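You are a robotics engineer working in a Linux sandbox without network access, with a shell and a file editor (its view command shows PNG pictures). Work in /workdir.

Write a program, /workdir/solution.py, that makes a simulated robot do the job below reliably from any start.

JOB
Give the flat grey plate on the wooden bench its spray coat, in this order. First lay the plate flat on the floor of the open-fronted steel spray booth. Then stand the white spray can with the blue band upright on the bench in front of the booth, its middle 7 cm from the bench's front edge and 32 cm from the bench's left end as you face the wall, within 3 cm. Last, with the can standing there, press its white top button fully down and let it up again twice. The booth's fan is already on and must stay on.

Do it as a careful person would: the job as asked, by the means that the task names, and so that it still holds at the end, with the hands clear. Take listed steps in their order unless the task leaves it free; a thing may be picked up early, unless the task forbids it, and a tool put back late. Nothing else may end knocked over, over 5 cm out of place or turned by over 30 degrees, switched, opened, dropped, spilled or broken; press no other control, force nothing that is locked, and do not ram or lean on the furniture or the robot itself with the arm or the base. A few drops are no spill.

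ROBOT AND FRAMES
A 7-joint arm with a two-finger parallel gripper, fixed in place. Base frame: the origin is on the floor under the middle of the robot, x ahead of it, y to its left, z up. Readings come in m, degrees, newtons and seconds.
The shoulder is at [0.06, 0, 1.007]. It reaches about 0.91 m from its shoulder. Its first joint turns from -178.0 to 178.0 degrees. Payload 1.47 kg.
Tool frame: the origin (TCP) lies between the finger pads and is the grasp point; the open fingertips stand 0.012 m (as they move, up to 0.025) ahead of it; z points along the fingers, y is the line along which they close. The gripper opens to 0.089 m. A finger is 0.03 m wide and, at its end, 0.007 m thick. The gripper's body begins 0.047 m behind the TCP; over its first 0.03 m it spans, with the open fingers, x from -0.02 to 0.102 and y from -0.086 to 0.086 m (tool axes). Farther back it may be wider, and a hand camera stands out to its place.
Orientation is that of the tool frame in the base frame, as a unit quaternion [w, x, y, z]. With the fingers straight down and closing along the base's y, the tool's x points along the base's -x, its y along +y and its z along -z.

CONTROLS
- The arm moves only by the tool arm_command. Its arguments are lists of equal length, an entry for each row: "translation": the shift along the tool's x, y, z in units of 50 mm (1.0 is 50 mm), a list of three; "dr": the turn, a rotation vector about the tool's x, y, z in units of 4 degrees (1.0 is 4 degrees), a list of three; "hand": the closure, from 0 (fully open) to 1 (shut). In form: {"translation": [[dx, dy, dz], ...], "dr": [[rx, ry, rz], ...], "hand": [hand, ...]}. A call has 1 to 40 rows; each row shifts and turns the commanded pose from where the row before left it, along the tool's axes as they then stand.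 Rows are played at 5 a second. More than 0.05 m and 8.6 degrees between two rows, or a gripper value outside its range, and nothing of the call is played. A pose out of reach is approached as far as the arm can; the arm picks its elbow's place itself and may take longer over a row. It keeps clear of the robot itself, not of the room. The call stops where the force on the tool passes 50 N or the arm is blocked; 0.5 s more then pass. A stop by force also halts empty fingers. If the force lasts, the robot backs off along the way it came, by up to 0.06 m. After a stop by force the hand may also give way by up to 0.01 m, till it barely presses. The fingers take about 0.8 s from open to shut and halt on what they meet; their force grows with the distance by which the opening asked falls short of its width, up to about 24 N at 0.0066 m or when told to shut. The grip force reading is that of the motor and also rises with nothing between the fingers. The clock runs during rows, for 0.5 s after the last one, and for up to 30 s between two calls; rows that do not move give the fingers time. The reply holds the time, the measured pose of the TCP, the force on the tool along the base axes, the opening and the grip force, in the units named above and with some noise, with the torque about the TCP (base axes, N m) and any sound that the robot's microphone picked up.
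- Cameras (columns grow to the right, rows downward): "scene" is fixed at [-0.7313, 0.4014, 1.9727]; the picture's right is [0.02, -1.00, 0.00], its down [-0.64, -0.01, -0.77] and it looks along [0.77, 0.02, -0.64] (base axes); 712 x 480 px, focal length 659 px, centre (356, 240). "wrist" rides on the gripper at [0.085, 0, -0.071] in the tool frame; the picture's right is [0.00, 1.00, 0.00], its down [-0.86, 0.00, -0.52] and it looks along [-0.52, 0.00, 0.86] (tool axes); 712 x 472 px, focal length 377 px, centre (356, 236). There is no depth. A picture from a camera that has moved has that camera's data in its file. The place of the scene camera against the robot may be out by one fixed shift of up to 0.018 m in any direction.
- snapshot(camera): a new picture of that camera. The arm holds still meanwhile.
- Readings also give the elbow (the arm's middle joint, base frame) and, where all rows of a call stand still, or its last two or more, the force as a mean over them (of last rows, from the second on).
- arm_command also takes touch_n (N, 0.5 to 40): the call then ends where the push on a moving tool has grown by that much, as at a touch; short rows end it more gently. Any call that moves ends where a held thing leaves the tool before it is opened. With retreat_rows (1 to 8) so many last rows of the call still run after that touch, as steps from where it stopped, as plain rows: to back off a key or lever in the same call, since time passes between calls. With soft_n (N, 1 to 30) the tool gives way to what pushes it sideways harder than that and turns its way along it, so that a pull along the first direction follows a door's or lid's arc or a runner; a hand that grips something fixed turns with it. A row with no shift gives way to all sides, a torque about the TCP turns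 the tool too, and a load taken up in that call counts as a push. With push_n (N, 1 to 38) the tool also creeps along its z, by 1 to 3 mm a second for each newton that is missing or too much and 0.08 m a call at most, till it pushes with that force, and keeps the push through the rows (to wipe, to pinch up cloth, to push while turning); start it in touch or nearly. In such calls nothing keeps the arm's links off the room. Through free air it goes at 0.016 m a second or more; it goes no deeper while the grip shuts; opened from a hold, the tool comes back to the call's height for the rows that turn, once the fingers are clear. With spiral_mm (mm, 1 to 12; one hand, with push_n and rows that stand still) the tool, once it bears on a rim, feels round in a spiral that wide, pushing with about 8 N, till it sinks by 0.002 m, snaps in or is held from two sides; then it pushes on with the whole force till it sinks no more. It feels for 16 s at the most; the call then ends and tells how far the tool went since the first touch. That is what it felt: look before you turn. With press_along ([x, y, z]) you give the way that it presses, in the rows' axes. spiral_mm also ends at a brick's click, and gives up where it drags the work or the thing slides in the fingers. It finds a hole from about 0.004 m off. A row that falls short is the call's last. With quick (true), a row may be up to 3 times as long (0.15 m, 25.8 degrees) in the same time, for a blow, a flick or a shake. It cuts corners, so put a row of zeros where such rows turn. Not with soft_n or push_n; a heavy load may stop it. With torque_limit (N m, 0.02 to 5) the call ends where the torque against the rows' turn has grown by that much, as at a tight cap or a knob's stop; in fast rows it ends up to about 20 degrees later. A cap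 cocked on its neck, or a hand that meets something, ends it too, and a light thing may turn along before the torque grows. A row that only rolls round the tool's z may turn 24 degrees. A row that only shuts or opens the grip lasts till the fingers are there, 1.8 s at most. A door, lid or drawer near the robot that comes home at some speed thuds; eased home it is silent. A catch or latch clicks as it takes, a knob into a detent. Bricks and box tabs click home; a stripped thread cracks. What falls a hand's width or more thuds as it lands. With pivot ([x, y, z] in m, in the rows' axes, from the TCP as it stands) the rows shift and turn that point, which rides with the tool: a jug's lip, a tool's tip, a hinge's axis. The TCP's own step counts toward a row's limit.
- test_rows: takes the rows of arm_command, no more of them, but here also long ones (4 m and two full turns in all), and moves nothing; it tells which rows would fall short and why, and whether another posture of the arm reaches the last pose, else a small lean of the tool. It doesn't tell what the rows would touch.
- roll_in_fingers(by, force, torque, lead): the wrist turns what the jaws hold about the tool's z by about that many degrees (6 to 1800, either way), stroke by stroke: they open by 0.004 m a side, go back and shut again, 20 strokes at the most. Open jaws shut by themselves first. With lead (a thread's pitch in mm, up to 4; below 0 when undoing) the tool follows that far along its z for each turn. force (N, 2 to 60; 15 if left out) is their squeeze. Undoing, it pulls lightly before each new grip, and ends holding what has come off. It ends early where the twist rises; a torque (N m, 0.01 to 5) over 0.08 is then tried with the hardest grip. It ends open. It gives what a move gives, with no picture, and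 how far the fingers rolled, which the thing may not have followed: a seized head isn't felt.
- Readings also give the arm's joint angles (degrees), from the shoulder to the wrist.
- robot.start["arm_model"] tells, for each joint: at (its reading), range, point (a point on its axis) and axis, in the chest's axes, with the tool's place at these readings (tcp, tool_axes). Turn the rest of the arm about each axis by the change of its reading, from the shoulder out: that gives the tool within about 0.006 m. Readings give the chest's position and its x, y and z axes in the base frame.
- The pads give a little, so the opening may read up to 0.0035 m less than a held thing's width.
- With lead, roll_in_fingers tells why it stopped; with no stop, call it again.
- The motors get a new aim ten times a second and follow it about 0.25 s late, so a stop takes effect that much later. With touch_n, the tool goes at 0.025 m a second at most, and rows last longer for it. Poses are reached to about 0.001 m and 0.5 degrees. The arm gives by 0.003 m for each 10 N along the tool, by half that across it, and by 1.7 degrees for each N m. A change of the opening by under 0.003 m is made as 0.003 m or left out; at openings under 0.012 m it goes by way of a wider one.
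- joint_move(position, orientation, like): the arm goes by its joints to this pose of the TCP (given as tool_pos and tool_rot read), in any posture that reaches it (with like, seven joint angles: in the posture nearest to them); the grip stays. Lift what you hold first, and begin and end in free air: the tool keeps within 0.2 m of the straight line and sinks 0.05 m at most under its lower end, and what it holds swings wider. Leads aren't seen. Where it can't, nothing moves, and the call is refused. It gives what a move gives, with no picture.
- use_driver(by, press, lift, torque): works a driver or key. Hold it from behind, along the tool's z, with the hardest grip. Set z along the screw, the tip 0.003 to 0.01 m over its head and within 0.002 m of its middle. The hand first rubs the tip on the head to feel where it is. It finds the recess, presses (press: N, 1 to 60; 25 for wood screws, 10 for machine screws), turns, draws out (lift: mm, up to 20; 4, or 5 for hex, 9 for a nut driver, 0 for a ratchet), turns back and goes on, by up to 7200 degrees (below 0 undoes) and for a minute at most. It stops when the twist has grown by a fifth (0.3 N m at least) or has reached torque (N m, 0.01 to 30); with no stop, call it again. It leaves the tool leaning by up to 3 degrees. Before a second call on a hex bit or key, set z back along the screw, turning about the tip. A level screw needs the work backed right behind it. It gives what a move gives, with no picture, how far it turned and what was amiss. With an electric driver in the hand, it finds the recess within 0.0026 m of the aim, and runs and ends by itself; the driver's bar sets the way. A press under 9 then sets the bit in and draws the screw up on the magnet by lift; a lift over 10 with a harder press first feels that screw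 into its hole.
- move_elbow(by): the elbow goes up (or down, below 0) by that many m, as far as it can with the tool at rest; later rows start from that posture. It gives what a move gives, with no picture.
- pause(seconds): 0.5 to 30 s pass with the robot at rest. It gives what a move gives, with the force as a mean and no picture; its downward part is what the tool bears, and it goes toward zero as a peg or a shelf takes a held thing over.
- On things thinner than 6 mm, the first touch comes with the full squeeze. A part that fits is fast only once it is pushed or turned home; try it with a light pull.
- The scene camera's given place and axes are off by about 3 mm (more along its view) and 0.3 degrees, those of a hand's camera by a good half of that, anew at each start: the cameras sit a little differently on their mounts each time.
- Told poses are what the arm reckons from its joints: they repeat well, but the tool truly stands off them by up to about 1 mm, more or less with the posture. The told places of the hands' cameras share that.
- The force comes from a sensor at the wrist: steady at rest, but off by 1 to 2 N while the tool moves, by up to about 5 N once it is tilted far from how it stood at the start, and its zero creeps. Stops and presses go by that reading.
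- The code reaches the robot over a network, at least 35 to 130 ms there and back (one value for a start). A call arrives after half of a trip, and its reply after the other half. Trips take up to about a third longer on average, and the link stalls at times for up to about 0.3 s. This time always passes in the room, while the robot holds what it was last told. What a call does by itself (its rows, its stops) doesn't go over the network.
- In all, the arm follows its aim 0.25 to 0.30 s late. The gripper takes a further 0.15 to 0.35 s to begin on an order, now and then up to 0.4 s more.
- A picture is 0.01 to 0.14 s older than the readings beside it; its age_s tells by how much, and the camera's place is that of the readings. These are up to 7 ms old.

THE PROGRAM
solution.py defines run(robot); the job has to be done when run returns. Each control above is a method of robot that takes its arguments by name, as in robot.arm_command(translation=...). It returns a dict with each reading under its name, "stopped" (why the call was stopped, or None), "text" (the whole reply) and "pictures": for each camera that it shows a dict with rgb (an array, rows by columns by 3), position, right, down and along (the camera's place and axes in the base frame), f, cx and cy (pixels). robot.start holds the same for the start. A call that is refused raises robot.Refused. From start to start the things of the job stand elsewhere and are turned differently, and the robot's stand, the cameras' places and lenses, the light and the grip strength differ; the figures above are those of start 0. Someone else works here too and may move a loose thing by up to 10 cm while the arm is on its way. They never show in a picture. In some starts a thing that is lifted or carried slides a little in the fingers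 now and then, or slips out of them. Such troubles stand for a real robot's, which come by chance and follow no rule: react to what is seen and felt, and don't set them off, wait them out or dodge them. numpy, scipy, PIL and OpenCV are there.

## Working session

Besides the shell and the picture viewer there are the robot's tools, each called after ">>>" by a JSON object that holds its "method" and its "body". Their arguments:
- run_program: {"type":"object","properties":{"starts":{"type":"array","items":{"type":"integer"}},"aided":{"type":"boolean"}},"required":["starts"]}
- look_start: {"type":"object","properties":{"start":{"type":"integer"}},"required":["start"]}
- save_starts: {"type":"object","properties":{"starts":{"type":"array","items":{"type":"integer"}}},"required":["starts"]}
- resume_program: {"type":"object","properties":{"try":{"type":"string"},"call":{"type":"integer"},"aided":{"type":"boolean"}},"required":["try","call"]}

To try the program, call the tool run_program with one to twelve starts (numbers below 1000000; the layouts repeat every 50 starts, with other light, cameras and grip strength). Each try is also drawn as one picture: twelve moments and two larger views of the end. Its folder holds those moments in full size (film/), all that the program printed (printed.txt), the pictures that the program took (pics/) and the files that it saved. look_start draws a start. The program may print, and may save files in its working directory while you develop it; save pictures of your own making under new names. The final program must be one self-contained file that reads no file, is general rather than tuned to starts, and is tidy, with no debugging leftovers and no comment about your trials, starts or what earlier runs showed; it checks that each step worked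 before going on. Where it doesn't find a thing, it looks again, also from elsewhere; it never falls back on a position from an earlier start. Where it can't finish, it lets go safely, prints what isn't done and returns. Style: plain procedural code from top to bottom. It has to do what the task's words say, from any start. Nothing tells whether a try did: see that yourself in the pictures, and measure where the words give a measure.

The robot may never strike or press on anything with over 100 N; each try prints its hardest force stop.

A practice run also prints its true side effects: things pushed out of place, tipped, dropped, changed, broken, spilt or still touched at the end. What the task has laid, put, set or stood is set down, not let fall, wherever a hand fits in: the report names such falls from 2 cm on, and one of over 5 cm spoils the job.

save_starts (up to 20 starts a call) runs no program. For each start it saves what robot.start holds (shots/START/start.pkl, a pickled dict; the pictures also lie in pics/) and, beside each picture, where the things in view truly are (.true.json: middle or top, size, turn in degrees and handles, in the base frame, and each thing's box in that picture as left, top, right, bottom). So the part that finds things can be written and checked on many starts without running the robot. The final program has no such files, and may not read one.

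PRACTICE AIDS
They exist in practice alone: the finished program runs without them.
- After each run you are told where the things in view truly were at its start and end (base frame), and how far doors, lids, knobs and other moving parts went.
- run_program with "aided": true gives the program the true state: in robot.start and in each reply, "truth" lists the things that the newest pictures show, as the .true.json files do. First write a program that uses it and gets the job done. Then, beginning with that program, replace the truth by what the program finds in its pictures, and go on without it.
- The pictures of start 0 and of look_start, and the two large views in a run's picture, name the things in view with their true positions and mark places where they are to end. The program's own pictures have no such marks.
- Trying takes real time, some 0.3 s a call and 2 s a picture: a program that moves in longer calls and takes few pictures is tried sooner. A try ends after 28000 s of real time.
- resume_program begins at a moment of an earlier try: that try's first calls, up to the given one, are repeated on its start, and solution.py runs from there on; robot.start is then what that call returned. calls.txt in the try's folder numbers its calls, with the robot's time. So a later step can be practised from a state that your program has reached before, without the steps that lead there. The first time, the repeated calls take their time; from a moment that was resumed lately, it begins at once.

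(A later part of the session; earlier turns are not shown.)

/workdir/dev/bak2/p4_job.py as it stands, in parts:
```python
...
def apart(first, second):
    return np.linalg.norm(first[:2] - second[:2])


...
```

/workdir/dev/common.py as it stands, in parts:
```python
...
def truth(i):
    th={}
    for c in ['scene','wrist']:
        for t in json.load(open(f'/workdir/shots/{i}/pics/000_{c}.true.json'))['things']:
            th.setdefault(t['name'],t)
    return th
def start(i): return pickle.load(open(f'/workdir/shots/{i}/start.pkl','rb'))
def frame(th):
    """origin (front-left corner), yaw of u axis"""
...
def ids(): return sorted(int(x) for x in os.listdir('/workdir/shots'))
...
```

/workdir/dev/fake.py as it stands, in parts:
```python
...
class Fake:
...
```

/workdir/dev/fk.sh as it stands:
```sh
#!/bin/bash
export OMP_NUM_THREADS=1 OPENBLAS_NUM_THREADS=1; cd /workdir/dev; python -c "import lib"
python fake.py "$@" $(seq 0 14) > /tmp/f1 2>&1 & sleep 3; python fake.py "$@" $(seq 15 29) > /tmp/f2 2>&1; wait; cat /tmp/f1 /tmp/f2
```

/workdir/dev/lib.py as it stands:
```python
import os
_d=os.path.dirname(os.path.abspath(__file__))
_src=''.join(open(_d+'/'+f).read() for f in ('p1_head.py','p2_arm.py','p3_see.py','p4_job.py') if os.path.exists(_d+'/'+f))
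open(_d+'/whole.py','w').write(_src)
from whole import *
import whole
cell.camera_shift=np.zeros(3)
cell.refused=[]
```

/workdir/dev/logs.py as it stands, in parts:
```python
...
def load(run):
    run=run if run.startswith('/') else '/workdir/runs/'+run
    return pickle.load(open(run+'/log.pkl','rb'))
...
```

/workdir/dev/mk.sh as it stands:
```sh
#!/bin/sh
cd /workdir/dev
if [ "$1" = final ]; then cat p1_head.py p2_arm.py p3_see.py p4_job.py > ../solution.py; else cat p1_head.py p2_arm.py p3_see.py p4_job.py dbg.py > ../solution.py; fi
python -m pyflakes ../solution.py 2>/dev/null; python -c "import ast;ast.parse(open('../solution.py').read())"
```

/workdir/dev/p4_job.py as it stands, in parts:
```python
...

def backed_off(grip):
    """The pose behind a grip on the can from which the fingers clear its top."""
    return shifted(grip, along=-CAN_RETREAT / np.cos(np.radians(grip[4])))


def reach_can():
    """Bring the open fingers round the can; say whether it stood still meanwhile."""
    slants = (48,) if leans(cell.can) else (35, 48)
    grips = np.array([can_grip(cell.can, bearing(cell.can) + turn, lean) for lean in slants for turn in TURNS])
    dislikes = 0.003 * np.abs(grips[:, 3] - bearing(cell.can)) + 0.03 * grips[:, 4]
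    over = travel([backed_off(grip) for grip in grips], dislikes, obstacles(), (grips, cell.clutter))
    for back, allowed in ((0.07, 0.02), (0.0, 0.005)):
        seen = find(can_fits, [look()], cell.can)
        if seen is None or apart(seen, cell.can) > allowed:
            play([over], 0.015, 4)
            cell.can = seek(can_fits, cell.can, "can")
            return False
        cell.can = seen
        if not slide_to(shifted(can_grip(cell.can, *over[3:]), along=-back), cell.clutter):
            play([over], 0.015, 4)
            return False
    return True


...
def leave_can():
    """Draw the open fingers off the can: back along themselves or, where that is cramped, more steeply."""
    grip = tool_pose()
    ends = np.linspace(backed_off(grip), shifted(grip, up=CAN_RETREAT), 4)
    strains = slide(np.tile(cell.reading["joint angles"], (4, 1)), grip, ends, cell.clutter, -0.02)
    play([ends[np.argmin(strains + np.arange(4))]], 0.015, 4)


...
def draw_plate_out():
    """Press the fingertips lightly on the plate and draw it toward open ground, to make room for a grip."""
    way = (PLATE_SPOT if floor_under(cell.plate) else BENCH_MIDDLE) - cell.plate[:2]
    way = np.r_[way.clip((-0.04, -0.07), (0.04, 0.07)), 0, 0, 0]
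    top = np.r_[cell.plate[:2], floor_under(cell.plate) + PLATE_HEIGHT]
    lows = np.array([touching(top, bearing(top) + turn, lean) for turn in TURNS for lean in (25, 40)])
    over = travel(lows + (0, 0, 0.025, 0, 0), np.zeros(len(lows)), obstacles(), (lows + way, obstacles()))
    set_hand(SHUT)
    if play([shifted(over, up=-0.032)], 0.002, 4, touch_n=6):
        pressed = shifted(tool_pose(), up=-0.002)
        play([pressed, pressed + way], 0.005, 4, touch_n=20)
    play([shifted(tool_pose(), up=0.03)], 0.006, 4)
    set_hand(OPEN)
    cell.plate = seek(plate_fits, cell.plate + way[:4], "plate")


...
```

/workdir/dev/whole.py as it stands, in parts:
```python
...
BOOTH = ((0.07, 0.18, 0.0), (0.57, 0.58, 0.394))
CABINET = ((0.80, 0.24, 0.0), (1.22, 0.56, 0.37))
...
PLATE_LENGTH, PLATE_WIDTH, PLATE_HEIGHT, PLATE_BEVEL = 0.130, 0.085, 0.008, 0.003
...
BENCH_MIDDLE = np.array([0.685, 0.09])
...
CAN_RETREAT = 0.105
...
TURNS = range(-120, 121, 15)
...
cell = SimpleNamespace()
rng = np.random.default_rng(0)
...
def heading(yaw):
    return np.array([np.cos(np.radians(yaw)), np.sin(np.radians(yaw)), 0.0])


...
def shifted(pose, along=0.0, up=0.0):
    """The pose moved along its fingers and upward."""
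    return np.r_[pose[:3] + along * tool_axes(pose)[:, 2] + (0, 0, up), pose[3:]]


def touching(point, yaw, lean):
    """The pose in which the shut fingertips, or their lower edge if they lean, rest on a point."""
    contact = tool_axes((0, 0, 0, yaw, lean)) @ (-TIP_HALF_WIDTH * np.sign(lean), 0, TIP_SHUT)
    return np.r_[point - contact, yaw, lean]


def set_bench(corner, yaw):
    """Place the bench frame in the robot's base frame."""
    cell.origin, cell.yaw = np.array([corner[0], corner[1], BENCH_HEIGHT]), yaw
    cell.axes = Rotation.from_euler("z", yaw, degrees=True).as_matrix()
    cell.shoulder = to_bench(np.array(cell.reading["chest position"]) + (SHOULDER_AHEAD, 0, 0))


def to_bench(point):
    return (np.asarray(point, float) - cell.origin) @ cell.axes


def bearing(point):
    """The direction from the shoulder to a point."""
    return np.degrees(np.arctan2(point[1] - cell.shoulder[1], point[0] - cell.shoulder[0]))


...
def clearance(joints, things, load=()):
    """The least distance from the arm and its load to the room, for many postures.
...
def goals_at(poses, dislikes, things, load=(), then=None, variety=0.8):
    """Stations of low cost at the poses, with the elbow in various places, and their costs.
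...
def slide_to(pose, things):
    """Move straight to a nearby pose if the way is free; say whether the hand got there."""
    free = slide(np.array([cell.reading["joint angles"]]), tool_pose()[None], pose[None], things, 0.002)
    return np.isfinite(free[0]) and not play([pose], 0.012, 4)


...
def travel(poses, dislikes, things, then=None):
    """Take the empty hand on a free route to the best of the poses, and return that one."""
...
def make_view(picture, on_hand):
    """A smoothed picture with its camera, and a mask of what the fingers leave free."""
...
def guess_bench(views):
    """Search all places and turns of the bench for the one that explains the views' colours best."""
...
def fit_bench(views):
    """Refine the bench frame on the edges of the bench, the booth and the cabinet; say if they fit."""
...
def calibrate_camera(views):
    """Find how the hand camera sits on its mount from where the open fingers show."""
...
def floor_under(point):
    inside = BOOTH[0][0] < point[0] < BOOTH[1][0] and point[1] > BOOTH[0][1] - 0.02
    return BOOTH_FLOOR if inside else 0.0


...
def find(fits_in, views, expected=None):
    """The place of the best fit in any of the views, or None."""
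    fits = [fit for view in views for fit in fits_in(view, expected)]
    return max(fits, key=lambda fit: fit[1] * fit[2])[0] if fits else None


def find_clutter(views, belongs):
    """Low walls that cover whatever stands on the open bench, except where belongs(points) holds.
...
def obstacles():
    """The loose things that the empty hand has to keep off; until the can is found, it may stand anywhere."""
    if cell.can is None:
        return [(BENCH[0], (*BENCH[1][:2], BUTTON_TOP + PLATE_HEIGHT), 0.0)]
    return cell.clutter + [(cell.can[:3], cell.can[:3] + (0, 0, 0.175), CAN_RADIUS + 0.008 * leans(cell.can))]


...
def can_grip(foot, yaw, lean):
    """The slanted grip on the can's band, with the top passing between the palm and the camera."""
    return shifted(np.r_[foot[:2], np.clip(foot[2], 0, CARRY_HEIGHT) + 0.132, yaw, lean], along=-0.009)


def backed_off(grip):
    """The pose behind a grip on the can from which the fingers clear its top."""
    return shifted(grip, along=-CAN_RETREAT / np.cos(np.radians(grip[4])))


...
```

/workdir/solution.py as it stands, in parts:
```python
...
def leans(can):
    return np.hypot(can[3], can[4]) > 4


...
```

View /workdir/runs/024_start37/film.png

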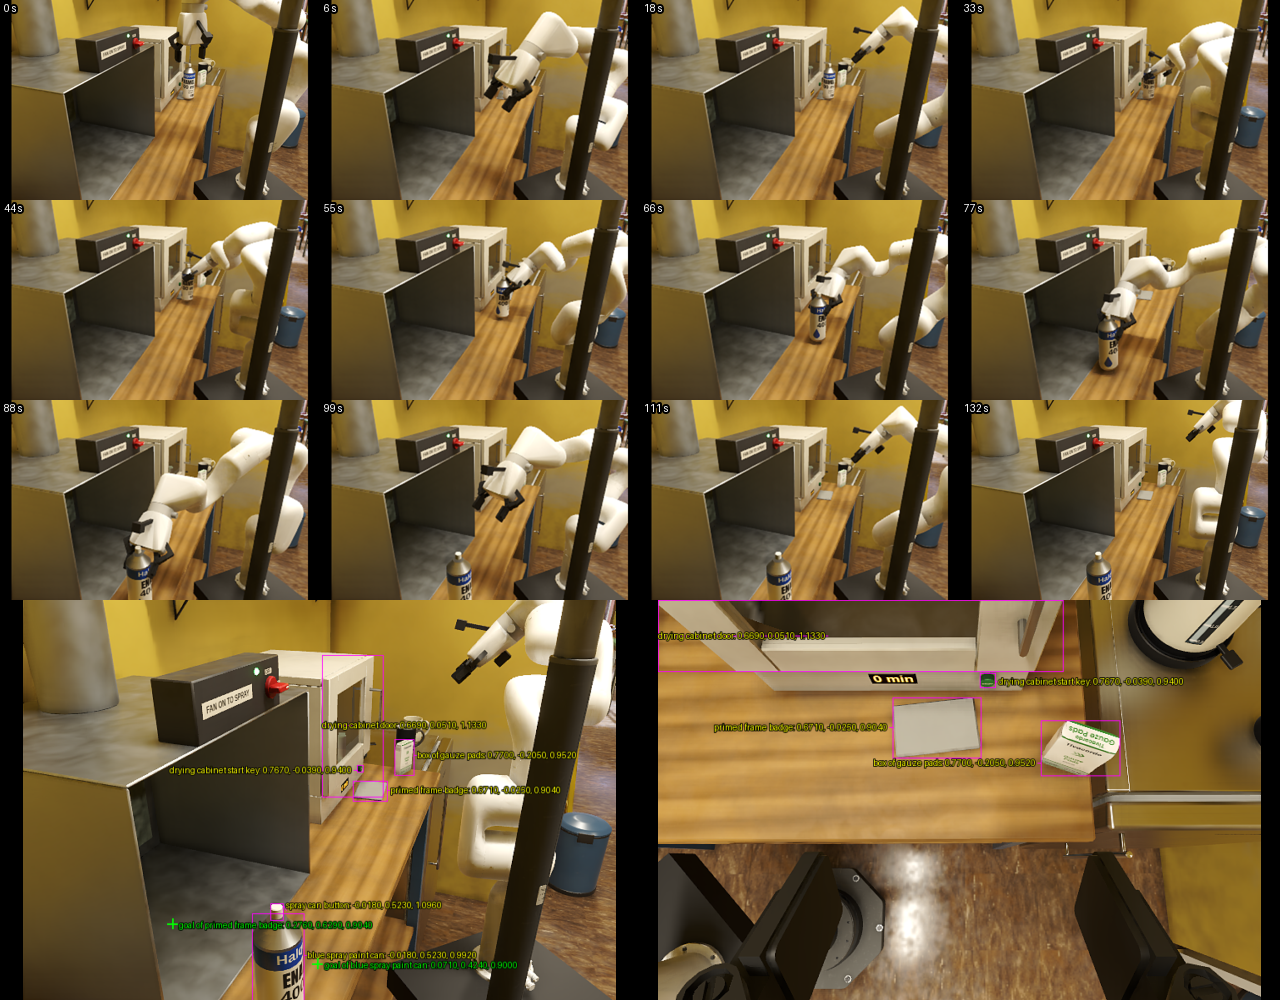

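```bash
cd /workdir; cp solution.py dev/bak3/solution_run024.py; tail -28 runs/024_start37/calls.txt | tr '\n' ';'; echo; ls runs/024_start37/pics | grep png | tr '\n' ' '; cat dev/fake.py
```

```text
78 84.5 s joint_move;79 85.5 s joint_move;80 86.5 s joint_move;81 87.4 s joint_move;82 88.4 s joint_move;83 91.5 s arm_command;84 93.5 s arm_command;85 96.6 s arm_command;86 96.7 s snapshot;87 98.9 s joint_move;88 100.6 s joint_move;89 100.7 s snapshot;90 102.2 s joint_move;91 103.3 s joint_move;92 103.4 s snapshot;93 105.2 s joint_move;94 106.2 s joint_move;95 107.6 s joint_move;96 107.7 s snapshot;97 109.5 s joint_move;98 110.8 s joint_move;99 110.9 s snapshot;100 112.5 s joint_move;101 113.6 s joint_move;102 113.7 s snapshot;103 115.0 s joint_move;104 115.1 s snapshot;105 132.3 s arm_command;
000_scene.png 000_wrist.png 001_scene.png 002_wrist.png 008_wrist.png 011_wrist.png 016_wrist.png 020_wrist.png 023_wrist.png 027_wrist.png 029_wrist.png 102_wrist.png 106_wrist.png 109_wrist.png 114_wrist.png 118_wrist.png 121_wrist.png 123_wrist.png """kinematic stand-in: python fake.py [-p seed] ids"""
from common import *
from lib import *
import whole,sys,time,traceback,io,contextlib
class Fake:
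    class Refused(Exception): pass
    def __init__(s,i,rng=None,verbose=False):
        st=start(i); th=truth(i); s.o,s.a,_,_=frame(th); cell.reading=st; set_bench(s.o,np.degrees(s.a)); s.start=st
        s.can=to_bench(th['blue spray paint can']['centre'])-(0,0,0.092)
        p=th['primed frame badge']; s.plate=np.r_[to_bench(p['centre'])-(0,0,0.004),p['yaw']-np.degrees(s.a)]
        s.clutter=[]
        B={0:(1.023,0.117),7:(1.122,0.119),15:(1.11,0.119),11:(1.077,0.122),25:(1.162,0.183),4:(1.161,0.085),21:(1.088,0.12),16:(1.109,0.12)}.get(i)
        if B and rng is None:
            G=np.stack(np.meshgrid(np.arange(0.9,1.27,0.006),np.arange(0.01,0.45,0.006),[0]),-1)[:,:,0]
            M=(np.abs((G-(*B,0))@np.array([heading(-20),heading(70)]).T)<(0.038,0.016)).all(-1)
            s.clutter=[(g[m][0],g[m][-1]+(0,0,0.099),0.006) for g,m in zip(G,M) if m.any()]
        if rng is not None and os.environ.get('SYN'): s.synth(rng)
        elif rng is not None: s.shuffle(rng)
        s.init=(s.can.copy(),s.plate.copy())
        s.J=np.array([st['joint angles']],float); s.gap=0.0888; s.held=None; s.clock=0; s.minc=(1,None); s.minel=1; s.verbose=verbose; s.minroom=99; s.calls=0
    def synth(s,rng):
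        J=np.array([s.start['joint angles']],float); sh0=cell.shoulder.copy()
        for _ in range(10000):
            yaw=round(np.degrees(s.a)); sh=np.r_[sh0[:2]+rng.uniform(-1,1,2)*(0.11,0.06),0]; sh[1]=min(sh[1],-0.28 if yaw==0 else -0.22 if yaw==-90 else -0.237)
            A=Rotation.from_euler('z',yaw,degrees=True).as_matrix(); set_bench(np.array([0.06,0,0])-A@sh,yaw)
            p=np.r_[rng.uniform(0.25,1.1),rng.uniform(0.04,0.26),0,rng.uniform(0,360)]; c=p[:3]+0.046*heading(p[3])+(0,0,0.008)
            C=np.array([p[:3]+x*0.065*heading(p[3])+y*0.0425*heading(p[3]+90) for x in(-1,0,1) for y in(-1,0,1)])
            def dist(P): return min(np.linalg.norm(np.maximum(np.maximum(np.array(b[0])[:2]-P[:,:2],P[:,:2]-np.array(b[1])[:2]),0),axis=1).min() for b in (BOOTH,CABINET))
            B=(rng.uniform(1.0,1.24),rng.choice([0.12,0.12,0.12,0.085,0.18]))
            if c[1]>0.005 and dist(C)>0.01 and dist(c[None])>0.06 and 0.3<apart(p,sh)<0.72 and apart(np.array(B),p)>0.11 and apart(np.array(B),c)>0.12 and clearance(J,[])[0]>0.02 and apart(sh,PLATE_SPOT)<0.76: break
        s.plate,s.can=p,c; s.note=f'yaw {yaw} sh {sh[:2].round(2)} box {np.round(B,2)}'
        G=np.stack(np.meshgrid(np.arange(0.9,1.27,0.006),np.arange(0.01,0.45,0.006),[0]),-1)[:,:,0]
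        M=(np.abs((G-(*B,0))@np.array([heading(-20),heading(70)]).T)<(0.038,0.016)).all(-1)
        s.clutter=[(g[m][0],g[m][-1]+(0,0,0.099),0.006) for g,m in zip(G,M) if m.any()]
    def shuffle(s,rng):
        for _ in range(1000):
            a=rng.uniform(0,360); d=rng.uniform(0,0.1)*heading(a); t=rng.uniform(-90,90)
            p=s.plate+np.r_[d,t]; c=p[:3]+Rotation.from_euler('z',t,degrees=True).apply(s.can-s.plate[:3])
            C=np.array([p[:3]+x*0.065*heading(p[3])+y*0.0425*heading(p[3]+90) for x in(-1,0,1) for y in(-1,0,1)])
            def dist(P): return min(np.linalg.norm(np.maximum(np.maximum(np.array(b[0])[:2]-P[:,:2],P[:,:2]-np.array(b[1])[:2]),0),axis=1).min() for b in (BOOTH,CABINET))
            if p[1]>0.035 and c[1]>0.005 and dist(C)>0.01 and dist(c[None])>0.06 and p[0]<1.1: s.plate,s.can=p,c; return
    def tool(s):
        O,F=link_frames(s.J); return O[0,7],F[0,7],O[0]
    def reply(s,stopped=None,text=''):
        p,R,O=s.tool(); q=Rotation.from_matrix(cell.axes@R).as_quat(); s.calls+=1
        f={None:0,'can':-3.7,'plate':-1.4}[s.held]+getattr(s,'push',0)
        r=dict(s.start,tool_pos=cell.origin+cell.axes@p,tool_rot=[q[3],*q[:3]],wrist_force=[0,0,f],finger_gap=s.gap,stopped=stopped,text=text,clock=s.clock); r['joint angles']=s.J[0].copy()
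        return r
    def track(s):
        p,R,O=s.tool()
        if s.held=='can': s.can=p+R@s.rel
        if s.held=='plate': s.plate=np.r_[p+R@s.rel,np.degrees(np.arctan2(R[0,1],-R[1,1]))]
        c=clearance(s.J,s.clutter)[0]; s.minj2=min(getattr(s,'minj2',0),s.J[0,1])
        if not hasattr(s,'c0'): s.c0=min(0.03,clearance(np.array([s.start['joint angles']]),[])[0]); s.free=False
        if not s.free and c>=s.c0-0.003 and c<0.03: c=1
        else: s.free=s.free or c>=0.03
        if c<s.minc[0]: s.minc=(float(round(c,3)),'>'.join(f.name for f in traceback.extract_stack()[-8:-3]))
        s.minel=min(s.minel,O[3,2]-O[0,2]); s.minroom=min(s.minroom,joint_room(s.J)[0])
    def arm_command(s,translation,dr,hand,touch_n=None):
        assert len(translation)<=40
        p,R,_=s.tool()
        for t,d,h in zip(translation,dr,hand):
            assert np.linalg.norm(t)<=1 and np.linalg.norm(d)*4<=8.6
            p=p+R@np.array(t)*0.05; R=R@Rotation.from_rotvec(np.array(d)*4,degrees=True).as_matrix(); s.clock+=0.2
            stop=None
            if h==1 and s.gap==0 and p[2]<0.15:
                low=p[2]-0.025*abs(R[2,2])-0.009-floor_under(s.plate)-0.008
                if touch_n==6 and low<0: p[2]-=low; stop='touch'
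                if touch_n==20: s.plate[:2]+=(R@np.array(t)*0.05)[:2]
            elif h==1 and s.gap==0:
                zb=0.2+0.025*abs(R[2,2])+0.014*abs(R[2,0])
                if p[2]<zb: s.push=getattr(s,'push',0)+(zb-p[2])*1800; p[2]=zb
                elif p[2]>zb+0.001: s.push=0
            if touch_n and h!=1:
                low=(p+R@s.rel)[2] if s.held else p[2]-0.012*abs(R[2,2])-0.015*abs(R[2,0])
                if low<floor_under(p): p[2]+=floor_under(p)-low; stop='touch'
            pose=np.r_[p,np.degrees(np.arctan2(R[0,1],-R[1,1])),np.degrees(np.arctan2(R[2,0],-R[2,2]))]
            s.J,miss=follow(s.J,pose[None],4); s.track()
            if miss[0]>0.003: return s.reply(text='out of reach')
            if stop: return s.reply(stop)
            if h==0: s.gap,s.held=0.0888,None
            elif h==1: s.gap=0
            elif s.held is None:
                s.held='can' if h==CAN_CLOSURE else 'plate'; s.gap=0.0652 if h==CAN_CLOSURE else 0.0848
                s.rel=(getattr(s,s.held)[:3]-p)@R
        return s.reply()
    def joint_move(s,position,orientation,like):
        J0=s.J.copy()
        for k in (0.25,0.5,0.75,1):
            s.J=J0+k*(np.array(like)-J0); s.track()
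            if s.held: s.minz=min(getattr(s,'minz',1),getattr(s,s.held)[2]-(0.013 if s.held=='plate' else 0)*0)
        s.clock+=1.0; return s.reply()
    def pause(s,seconds):
        if os.environ.get('MV') and s.held=='can' and s.plate[1]>0.3 and not hasattr(s,'moved'):
            r=np.random.default_rng(); s.moved=1; s.plate=s.plate+np.r_[r.uniform(0.05,0.1)*heading(r.uniform(0,360)),r.uniform(-25,25)]; s.notes.append(f'MOVED{s.plate[:2].round(2)}')
        return s.pause2(seconds)
    def pause2(s,seconds): s.clock+=seconds; return s.reply()
    def move_elbow(s,by):
        p,R,O=s.tool(); pose=np.r_[p,np.degrees(np.arctan2(R[0,1],-R[1,1])),np.degrees(np.arctan2(R[2,0],-R[2,2]))]; z0=O[3,2]
        for _ in range(200):
            O,F=link_frames(s.J); ax=F[0,:7,:,2]*JOINT_SIGNS[:,None]
            n=np.linalg.svd(np.c_[np.cross(ax,O[0,7]-O[0,:7]),ax].T)[2][-1]
            J,_=follow(s.J+np.array([[2],[-2]])*n,np.array([pose,pose]),2); z=link_frames(J)[0][:,3,2]; k=z.argmax()
            if z[k]<O[0,3,2]+1e-4 or z[k]>z0+by or joint_room(J)[k]<-5: break
            s.J=J[k:k+1]; s.track()
        s.clock+=1.5; return s.reply()
def one(i,rng=None,verbose=False):
    F=Fake(i,rng)
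    whole.look=lambda camera='wrist':camera
    whole.can_fits=lambda v,e:[(np.r_[F.can,0,0],1,99)]; whole.plate_fits=lambda v,e:[(F.plate.copy(),1,99)]
    O=(cell.origin.copy(),cell.yaw); whole.guess_bench=lambda v:set_bench(*O); whole.fit_bench=lambda v:True; whole.calibrate_camera=lambda v:True
    whole.find_clutter=lambda v,b:F.clutter
    out=io.StringIO(); t=time.time(); F.notes=[]
    T=whole.__dict__.setdefault('_travel',whole.travel); C=whole.__dict__.setdefault('_carry',whole.carry)
    def tr(*a):
        r=T(*a); F.notes.append(f'{sys._getframe(1).f_code.co_name[:9]}({r[3]:.0f},{r[4]:.0f})'); return r
    def ca(*a):
        r=C(*a); F.notes.append(f'->{tool_pose()[3]:.0f}@{tool_pose()[0]:.1f}'); return r
    whole.travel=tr; whole.carry=ca
    with contextlib.redirect_stdout(out): run(F)
    o=out.getvalue().strip()
    print(i,'OK' if o.startswith('Done') else 'FAIL '+o[:70],f'cpu {time.time()-t:.0f} clock {F.clock:.0f} calls {F.calls} minc {F.minc} minz {getattr(F,"minz",0):.3f} elbow {F.minel:.2f} room {F.minroom:.0f} j2 {F.minj2:.0f}',' '.join(n for n in F.notes if n[:6]!='survey' or os.environ.get('SV')),*([x.round(3) for x in F.init] if rng else []),getattr(F,'note',''),flush=True)
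if __name__=='__main__':
    a=sys.argv[1:]; seed=None
    if a and a[0]=='-p': seed=int(a[1]); a=a[2:]
    for i in [int(x) for x in a] or ids(): one(i,None if seed is None else np.random.default_rng(seed*100+i))
```

```bash
cd /workdir/dev; cat > t37.py <<'E'
import sys, json, glob, pickle
from lib import *
from PIL import Image
np.set_printoptions(precision=3, suppress=True, linewidth=200)
d='/workdir/runs/024_start37/pics/'
def view(p):
    j=json.load(open(p[:-4]+'.json')); j['rgb']=np.array(Image.open(p).convert('RGB')); return make_view(j,'wrist' in p)
w=sorted(glob.glob(d+'*wrist.png'))
cell.reading={'chest position':[0,0,1.007]}
vs=[view(p) for p in w[1:7]]
guess_bench([view(d+'001_scene.png'),vs[0]]); print(fit_bench(vs[:1]), calibrate_camera(vs), fit_bench(vs))
views=[view(p) for p in w[-6:]]
cell.can=find(can_fits,views); cell.plate=find(plate_fits,views)
def belongs(points):
    local = (points - cell.plate[:3]) @ np.array([heading(cell.plate[3]), heading(cell.plate[3] + 90)]).T
    on_plate = (np.abs(local) < (PLATE_LENGTH / 2 + 0.012, PLATE_WIDTH / 2 + 0.012)).all(-1)
    return on_plate | (np.linalg.norm(points[..., :2] - cell.can[:2], axis=-1) < 0.1)
cell.clutter=find_clutter(views,belongs)
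print('shoulder',cell.shoulder,'can',cell.can,'plate',cell.plate)
for c in cell.clutter: print(c[0][:2],c[1][:2],end=';')
pickle.dump(dict(vars(cell)),open('/tmp/s37.pkl','wb'))
top = np.r_[cell.plate[:2], floor_under(cell.plate) + PLATE_HEIGHT]
way = (BENCH_MIDDLE) - cell.plate[:2]
way = np.r_[way.clip((-0.04, -0.07), (0.04, 0.07)), 0, 0, 0]
for lean in (25,40,55):
  for name,things in (('all',obstacles()),('none',[])):
    lows = np.array([touching(top, bearing(top) + turn, lean) for turn in TURNS])
    g,c=goals_at(lows + (0, 0, 0.025, 0, 0), np.zeros(len(lows)), things, then=(lows + way, things))
    print('\nlean',lean,name,len(g),np.unique(g[:,3].round()),c[:3],end='')
E
python t37.py
```

```text
True True True
shoulder [ 0.615 -0.238  0.107] can [ 0.189  0.075  0.001 -0.    -0.   ] plate [1.063 0.177 0.    6.731]
[1.246 0.106] [1.264 0.106];[1.234 0.112] [1.264 0.112];[1.222 0.118] [1.264 0.118];[1.222 0.124] [1.264 0.124];[1.222 0.13 ] [1.264 0.13 ];[1.228 0.136] [1.264 0.136];[1.234 0.142] [1.252 0.142];
lean 25 all 0 [] []
lean 25 none 0 [] []
lean 40 all 0 [] []
lean 40 none 0 [] []
lean 55 all 40 [73. 88.] [0.362 0.362 0.362]
lean 55 none 40 [73. 88.] [0.362 0.362 0.362]
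```

>>> {"method": "save_starts", "body": {"starts": [30,31,32,33,34,35,36,37,38,39]}}

```text
shots/30: start.pkl, pics/000_scene.true.json, pics/000_wrist.true.json
shots/31: start.pkl, pics/000_scene.true.json, pics/000_wrist.true.json
shots/32: start.pkl, pics/000_scene.true.json, pics/000_wrist.true.json
shots/33: start.pkl, pics/000_scene.true.json, pics/000_wrist.true.json
shots/34: start.pkl, pics/000_scene.true.json, pics/000_wrist.true.json
shots/35: start.pkl, pics/000_scene.true.json, pics/000_wrist.true.json
shots/36: start.pkl, pics/000_scene.true.json, pics/000_wrist.true.json
shots/37: start.pkl, pics/000_scene.true.json, pics/000_wrist.true.json
shots/38: start.pkl, pics/000_scene.true.json, pics/000_wrist.true.json
shots/39: start.pkl, pics/000_scene.true.json, pics/000_wrist.true.json
```

```bash
cd /workdir/dev; python - <<'E'
s=open('p4_job.py').read()
old='''    lows = np.array([touching(top, bearing(top) + turn, lean) for turn in TURNS for lean in (25, 40)])
    over = travel(lows + (0, 0, 0.025, 0, 0), np.zeros(len(lows)), obstacles(), (lows + way, obstacles()))
'''
new='''    lows = np.array([touching(top + ahead * way[:3], bearing(top) + turn, lean)
                     for ahead in (0, 0.3) for turn in TURNS for lean in (25, 40, 55)])
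    over = travel(lows + (0, 0, 0.025, 0, 0), 0.02 * lows[:, 4], obstacles(), (lows + way, obstacles()))
'''
assert old in s; open('p4_job.py','w').write(s.replace(old,new))
E
cat common.py | head -30
cat > t_dist.py <<'E'
from common import *
from lib import *
def dist(P,b): return np.linalg.norm(np.maximum(np.maximum(np.array(b[0])[:2]-P[:,:2],P[:,:2]-np.array(b[1])[:2]),0),axis=1).min()
R=[]
for i in ids():
    try:
        st=start(i); th=truth(i); o,a,_,_=frame(th); cell.reading=st; set_bench(o,np.degrees(a))
        c=to_bench(th['blue spray paint can']['centre']); p=th['primed frame badge']; p=np.r_[to_bench(p['centre']),p['yaw']-np.degrees(a)]
    except Exception as e: print(i,'skip',e); continue
    C=np.array([p[:3]+x*0.065*heading(p[3])+y*0.0425*heading(p[3]+90) for x in np.linspace(-1,1,9) for y in np.linspace(-1,1,9)])
    R.append([i,*p[:2],min(dist(C,BOOTH),dist(C,CABINET)),min(dist(p[None],BOOTH),dist(p[None],CABINET)),min(dist(c[None],BOOTH),dist(c[None],CABINET)),apart(p,cell.shoulder),*cell.shoulder[:2]])
R=np.array(R); np.set_printoptions(precision=3,suppress=True,linewidth=200)
print('id u v edge centre can reach su sv'); print(R.min(0)); print(R.max(0)); print(R[np.argsort(R[:,3])[:8]])
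E
python t_dist.py
```

```text
import json,pickle,os
import numpy as np
np.set_printoptions(precision=4,suppress=True,linewidth=160)
def truth(i):
    th={}
    for c in ['scene','wrist']:
        for t in json.load(open(f'/workdir/shots/{i}/pics/000_{c}.true.json'))['things']:
            th.setdefault(t['name'],t)
    return th
def start(i): return pickle.load(open(f'/workdir/shots/{i}/start.pkl','rb'))
def frame(th):
    """origin (front-left corner), yaw of u axis"""
    if 'spray booth floor' in th:
        b=th['spray booth floor']; a=np.radians(b['yaw']); off=(0.32,0.36)
    else:
        b=th['paint bench top']; a=np.radians(b['yaw']-90); off=(0.65,0.305)
    u=np.array([np.cos(a),np.sin(a)]); v=np.array([-u[1],u[0]])
    o=np.array(b['top'][:2])-off[0]*u-off[1]*v
    return o,a,u,v
def ids(): return sorted(int(x) for x in os.listdir('/workdir/shots'))
def cam_bench(i,c):
    s=start(i); o,a,u,v=frame(truth(i)); p=dict(s['pictures'][c])
    R=np.array([[u[0],u[1],0],[v[0],v[1],0],[0,0,1]])
    p['position']=R@(p['position']-np.array([o[0],o[1],0.9]))
    for k in('right','down','along'): p[k]=R@p[k]
    return p
def proj(p,X):
    d=np.asarray(X,float)-p['position']; z=d@p['along']
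    return np.stack([p['cx']+p['f']*(d@p['right'])/z,p['cy']+p['f']*(d@p['down'])/z],-1)
def ray(p,x,y):
id u v edge centre can reach su sv
[ 0.     0.488  0.041  0.002  0.063  0.04   0.354  0.263 -0.338]
[39.     1.067  0.233  0.139  0.209  0.231  0.717  0.613 -0.22 ]
[[27.     0.799  0.173  0.002  0.067  0.106  0.519  0.562 -0.288]
 [ 1.     0.866  0.161  0.009  0.079  0.123  0.472  0.612 -0.238]
 [14.     0.621  0.112  0.012  0.085  0.04   0.399  0.613 -0.288]
 [ 3.     0.849  0.159  0.012  0.081  0.123  0.489  0.563 -0.238]
 [37.     1.062  0.177  0.013  0.063  0.09   0.612  0.612 -0.237]
 [29.     0.762  0.171  0.014  0.079  0.12   0.507  0.462 -0.237]
 [23.     0.512  0.095  0.017  0.085  0.124  0.369  0.57  -0.27 ]
 [39.     0.651  0.196  0.017  0.081  0.118  0.582  0.263 -0.238]]
```

```bash
cd /workdir/dev; python - <<'E'
s=open('fake.py').read()
s=s.replace("p=np.r_[rng.uniform(0.25,1.1),rng.uniform(0.04,0.26),0,rng.uniform(0,360)]","p=np.r_[rng.uniform(0.25,1.13),rng.uniform(0.04,0.28),0,rng.uniform(0,360)]")
s=s.replace("if c[1]>0.005 and dist(C)>0.01 and dist(c[None])>0.06 and 0.3<","if c[1]>0.005 and 0.002<dist(C)<(0.03 if os.environ.get('TIGHT') else 1) and dist(p[None])>0.05 and dist(c[None])>0.04 and 0.3<")
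s=s.replace("for x in(-1,0,1) for y in(-1,0,1)])\n            def dist(P): return min(np.linalg.norm(np.maximum(np.maximum(np.array(b[0])[:2]-P[:,:2],P[:,:2]-np.array(b[1])[:2]),0),axis=1).min() for b in (BOOTH,CABINET))\n            B=","for x in np.linspace(-1,1,9) for y in np.linspace(-1,1,7)])\n            def dist(P): return min(np.linalg.norm(np.maximum(np.maximum(np.array(b[0])[:2]-P[:,:2],P[:,:2]-np.array(b[1])[:2]),0),axis=1).min() for b in (BOOTH,CABINET))\n            B=")
s=s.replace("25:(1.162,0.183),","25:(1.162,0.183),37:(1.26,0.12),33:(1.13,0.12),34:(1.03,0.12),39:(1.176,0.12),")
open('fake.py','w').write(s)
E
sed -i 's/seq 0 14/seq 0 19/; s/seq 15 29/seq 20 39/' fk.sh; export OMP_NUM_THREADS=1; python -c "import lib"; python fake.py 37 | cut -c1-260; for k in 1 2; do SYN=1 TIGHT=1 ./fk.sh -p $k > /tmp/tight$k; done; cat /tmp/tight[12] | grep -c OK; grep -hv " OK " /tmp/tight[12] | sed 's/cpu.*j2 -[0-9]*//' | cut -c1-330
```

```text
37 OK cpu 11 clock 223 calls 221 minc (0.023, 'finish>survey>tr>travel>hop') minz 0.014 elbow 0.16 room 15 j2 -61 reach_can(73,48) ->173@0.2 draw_plat(88,55) reach_pla(187,0) ->145@0.3 reach_can(158,35) ->164@0.3 hover_ove(164,0) 
76
0 FAIL Stopped because the hand found no free way. Not done: stand the can on   [0.322 0.304 0.008] [  0.345   0.265   0.    121.333] yaw -45 sh [ 0.55 -0.3 ] box [1.12 0.12]
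0 FAIL Stopped because the hand found no free way. Not done: stand the can on   [0.459 0.275 0.008] [ 0.419  0.253  0.    27.856] yaw -45 sh [ 0.52 -0.33] box [1.22 0.12]
18 FAIL Stopped because the hand found no free way. Not done: stand the can on   [0.417 0.286 0.008] [ 0.375  0.267  0.    24.777] yaw -45 sh [ 0.7  -0.29] box [1.04 0.12]
20 FAIL Stopped because the hand found no free way. Not done: lay the plate in   [0.757 0.225 0.008] [  0.711   0.233   0.    350.547] yaw -135 sh [ 0.42 -0.28] box [1.01 0.12]
```

```bash
cd /workdir/dev; cat > t_corner.py <<'E'
from lib import *
np.set_printoptions(precision=3, suppress=True, linewidth=200)
cell.reading={'chest position':[0,0,1.007]}
yaw=-135; A=Rotation.from_euler('z',yaw,degrees=True).as_matrix(); set_bench(np.array([0.06,0,0])-A@np.array([0.42,-0.28,0]),yaw)
cell.can=np.array([0.757,0.225,0.008,0,0]); cell.clutter=[]
for lean in (35,48,58):
  for step in (15,5):
    grips=np.array([can_grip(cell.can,bearing(cell.can)+t,lean) for t in range(-120,121,step)])
    g,c=goals_at([backed_off(x) for x in grips],np.zeros(len(grips)),obstacles(),then=(grips,[]))
    g2,c2=goals_at(grips,np.zeros(len(grips)),[])
    print(lean,step,'with approach',np.unique(g[:,3].round()),c[:1],'grip only',np.unique(g2[:,3].round()),clearance(g2[:,5:],[]).max() if len(g2) else '')
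E
python t_corner.py
```

```text
35 15 with approach [] [] grip only [] 
35 5 with approach [] [] grip only [] 
48 15 with approach [] [] grip only [41.] 0.018838772401693096
48 5 with approach [] [] grip only [31. 36.] 0.01919064370010828
58 15 with approach [] [] grip only [] 
58 5 with approach [46.] [4.289] grip only [31. 36. 46.] 0.0251662451378035
```

```bash
cd /workdir/dev; python - <<'E'
s=open('p4_job.py').read()
def rep(a,b):
    global s
    assert a in s,a; s=s.replace(a,b)
rep('''def backed_off(grip):
    """The pose behind a grip on the can from which the fingers clear its top."""
    return shifted(grip, along=-CAN_RETREAT / np.cos(np.radians(grip[4])))
''','''def backed_off(grip, steepness=0.0):
    """Where the fingers clear the can's top: back along themselves or, at steepness 1, straight above the grip."""
    return shifted(grip, (steepness - 1) * CAN_RETREAT / np.cos(np.radians(grip[4])), steepness * CAN_RETREAT)
''')
rep('''    grips = np.array([can_grip(cell.can, bearing(cell.can) + turn, lean) for lean in slants for turn in TURNS])
    dislikes = 0.003 * np.abs(grips[:, 3] - bearing(cell.can)) + 0.03 * grips[:, 4]
    over = travel([backed_off(grip) for grip in grips], dislikes, obstacles(), (grips, cell.clutter))
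    for back, allowed in ((0.07, 0.02), (0.0, 0.005)):
''','''    ways = np.array([(turn, lean, steepness) for turn in TURNS for lean in slants for steepness in (0, 0.6)])
    grips = [can_grip(cell.can, bearing(cell.can) + turn, lean) for turn, lean, _ in ways]
    overs = [backed_off(grip, steepness) for grip, steepness in zip(grips, ways[:, 2])]
    over = travel(overs, np.abs(ways) @ (0.003, 0.03, 4), obstacles(), (grips, cell.clutter))
    lead = over - can_grip(cell.can, *over[3:])
    for share, allowed in ((0.55, 0.02), (0.0, 0.005)):
''')
rep("slide_to(shifted(can_grip(cell.can, *over[3:]), along=-back), cell.clutter)","slide_to(can_grip(cell.can, *over[3:]) + share * lead, cell.clutter)")
rep("ends = np.linspace(backed_off(grip), shifted(grip, up=CAN_RETREAT), 4)","ends = np.linspace(backed_off(grip), backed_off(grip, 1), 4)")
open('p4_job.py','w').write(s)
s=open('fake.py').read()
rep("        s.plate,s.can=p,c; s.note=","        else: raise StopIteration\n        s.plate,s.can=p,c; s.note=")
rep("    F=Fake(i,rng)\n","    try: F=Fake(i,rng)\n    except StopIteration: return\n")
open('fake.py','w').write(s)
E
cat > /tmp/go.sh <<'E'
cd /workdir/dev
for k in 1 2 3 4 5 6 7; do SYN=1 TIGHT=1 ./fk.sh -p $k > /tmp/tight$k; done
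./fk.sh > /tmp/plain
cat /tmp/tight[1-7] | grep -c OK; grep -c OK /tmp/plain; grep -hv " OK " /tmp/tight[1-7] /tmp/plain | sed 's/cpu.*j2 -[0-9]*//' | cut -c1-330
E
bash /tmp/go.sh
```

```text
Still running in the background as job /tmp/bash_jobs.1000/ea4692048145 (pid 8745).
```

```bash
cat /tmp/bash_jobs.1000/ea4692048145/stdout /tmp/bash_jobs.1000/ea4692048145/stderr; cat /tmp/tight[1-7] | grep -c draw_plat; cat /tmp/tight[1-7] | grep -o "minc ([-0-9.]*" | cut -c7- | sort -n | head -5 | tr '\n' ' '
```

```text
228
40
20 FAIL Stopped because the hand found no free way. Not done: lay the plate in   [0.757 0.225 0.008] [  0.711   0.233   0.    350.547] yaw -135 sh [ 0.42 -0.28] box [1.01 0.12]
4 FAIL Stopped because the hand found no free way. Not done: lay the plate in   [0.62  0.243 0.008] [  0.656   0.215   0.    142.78 ] yaw -45 sh [ 0.29 -0.29] box [1.2  0.18]
25 FAIL Stopped because the hand found no free way. Not done: lay the plate in   [0.757 0.246 0.008] [ 0.718  0.22   0.    32.995] yaw 0 sh [ 0.35 -0.3 ] box [1.02 0.12]
22 FAIL Stopped because the hand found no free way. Not done: lay the plate in   [1.057 0.193 0.008] [ 1.031  0.156  0.    55.167] yaw -45 sh [ 0.66 -0.27] box [1.16 0.12]
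31 FAIL Stopped because the hand found no free way. Not done: lay the plate in   [0.774 0.205 0.008] [ 0.74   0.175  0.    41.379] yaw -90 sh [ 0.32 -0.22] box [1.21 0.12]
5 FAIL Stopped because the hand found no free way. Not done: lay the plate in   [0.95  0.194 0.008] [  0.981   0.16    0.    132.124] yaw -45 sh [ 0.56 -0.31] box [1.21 0.18]
4 FAIL Stopped because the hand found no free way. Not done: lay the plate in   [0.956 0.192 0.008] [  0.97    0.148   0.    107.882] yaw -45 sh [ 0.46 -0.28] box [1.22 0.08]
8 FAIL Stopped because the hand found no free way. Not done: lay the plate in   [0.758 0.246 0.008] [  0.712   0.251   0.    354.034] yaw -90 sh [ 0.47 -0.29] box [1.04 0.18]
11 FAIL Stopped because the hand found no free way. Not done: lay the plate in   [0.757 0.267 0.008] [0.712 0.261 0.    7.69 ] yaw -45 sh [ 0.5  -0.29] box [1.05 0.12]
38 FAIL Stopped because the hand found no free way. Not done: lay the plate in   [0.873 0.195 0.008] [  0.888   0.151   0.    108.71 ] yaw -45 sh [ 0.56 -0.32] box [1.13 0.08]
17
0.006 0.007 0.008 0.008 0.008 
```

```bash
cd /workdir/dev; cat >> t_dist.py <<'E'
print('can',np.sort(R[:,5])[:12],R[np.argsort(R[:,5])[:6],0])
E
python t_dist.py | tail -1; cat > t_corner.py <<'E'
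from lib import *
np.set_printoptions(precision=3, suppress=True, linewidth=200)
cell.reading={'chest position':[0,0,1.007]}
cases=[((0.757,0.225),-135,(0.42,-0.28)),((0.62,0.243),-45,(0.29,-0.29)),((0.757,0.246),0,(0.35,-0.3)),((0.774,0.205),-90,(0.32,-0.22)),((0.758,0.246),-90,(0.47,-0.29)),((0.757,0.267),-45,(0.5,-0.29)),((0.95,0.194),-45,(0.56,-0.31)),((0.95,0.18),-45,(0.56,-0.31))]
for can,yaw,sh in cases:
    A=Rotation.from_euler('z',yaw,degrees=True).as_matrix(); set_bench(np.array([0.06,0,0])-A@np.r_[sh,0],yaw)
    cell.can=np.r_[can,0.008,0,0]; cell.clutter=[]; out=[]
    for lean in (35,48,58):
      for st in (0,0.6,1):
        grips=np.array([can_grip(cell.can,bearing(cell.can)+t,lean) for t in range(-120,121,5)])
        g,c=goals_at([backed_off(x,st) for x in grips],np.zeros(len(grips)),obstacles(),then=(grips,[]))
        if len(g): out.append(f'{lean}/{st}:{np.unique(np.int32(g[:,3]))}')
    print(can,*out)
E
python t_corner.py
```

```text
can [0.04  0.054 0.055 0.067 0.069 0.077 0.077 0.077 0.09  0.098 0.102 0.102] [14. 19. 31. 26. 38. 22.]
(0.757, 0.225) 48/0.6:[31 36] 48/1:[31 36] 58/0.6:[31 36] 58/1:[31 36]
(0.62, 0.243) 48/0.6:[138] 48/1:[138 143] 58/0.6:[138] 58/1:[138 143]
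(0.757, 0.246) 58/0.6:[38] 58/1:[38]
(0.774, 0.205) 58/0:[63 68 73 78] 58/0.6:[28 63 68 73 78] 58/1:[63 68 73 78]
(0.758, 0.246) 58/0.6:[36] 58/1:[36]
(0.757, 0.267)
(0.95, 0.194) 58/0:[82 87 92 97] 58/0.6:[82 87 92 97] 58/1:[82 87 92 97]
(0.95, 0.18) 48/0:[ 76  81  86  91  96 101] 48/0.6:[ 81  86  91  96 101] 48/1:[ 81  86  91  96 101] 58/0:[81 86 91 96] 58/0.6:[81 86 91 96] 58/1:[81 86 91 96]
```

```bash
cd /workdir/dev; python - <<'E'
s=open('p4_job.py').read()
def rep(a,b):
    global s
    assert a in s,a; s=s.replace(a,b)
rep('''    """Bring the open fingers round the can; say whether it stood still meanwhile."""
    slants = (48,) if leans(cell.can) else (35, 48)
    ways = np.array([(turn, lean, steepness) for turn in TURNS for lean in slants for steepness in (0, 0.6)])
    grips = [can_grip(cell.can, bearing(cell.can) + turn, lean) for turn, lean, _ in ways]
    overs = [backed_off(grip, steepness) for grip, steepness in zip(grips, ways[:, 2])]
    over = travel(overs, np.abs(ways) @ (0.003, 0.03, 4), obstacles(), (grips, cell.clutter))
''','''    """Bring the open fingers round the can; say whether it stood still meanwhile.

    The flattest slant and the steep approach are kept for cramped places.
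    """
    slants = (48, 58) if leans(cell.can) else (35, 48, 58)
    ways = [(turn, lean, steep) for turn in np.arange(-120, 121, 7.5) for lean in slants for steep in (0, 0.6)]
    grips = [can_grip(cell.can, bearing(cell.can) + turn, lean) for turn, lean, _ in ways]
    overs = [backed_off(grip, steep) for grip, (_, _, steep) in zip(grips, ways)]
    dislikes = [0.003 * abs(turn) + 0.03 * lean + 5 * (lean > 50) + 4 * steep for turn, lean, steep in ways]
    over = travel(overs, dislikes, obstacles(), (grips, cell.clutter))
''')
open('p4_job.py','w').write(s)
E
./mk.sh; python - <<'E'
s=open('/workdir/solution.py').read()
a="+ 5 * (lean > 50) + 4 * steep for"
assert a in s
s=s.replace(a,"+ _FORCE(lean, steep) for")
s+='''
def _FORCE(lean, steep):
    first = cell.plate[1] < 0.3
    odd = int(abs(cell.origin[0]) * 100) % 2
    return -8 * steep + (-4 if first and odd else 5) * (lean > 50)
'''
open('/workdir/solution.py','w').write(s)
E
SYN=1 TIGHT=1 OMP_NUM_THREADS=1 python fake.py -p 1 20 | cut -c1-200
```

```text
20 OK cpu 9 clock 180 calls 184 minc (0.023, 'get_bearings>survey>tr>travel>hop') minz 0.015 elbow 0.14 room 11 j2 -58 reach_can(74,35) ->81@0.1 reach_pla(-38,0) ->-37@0.3 reach_can(96,35) ->35@0.3 ho
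```

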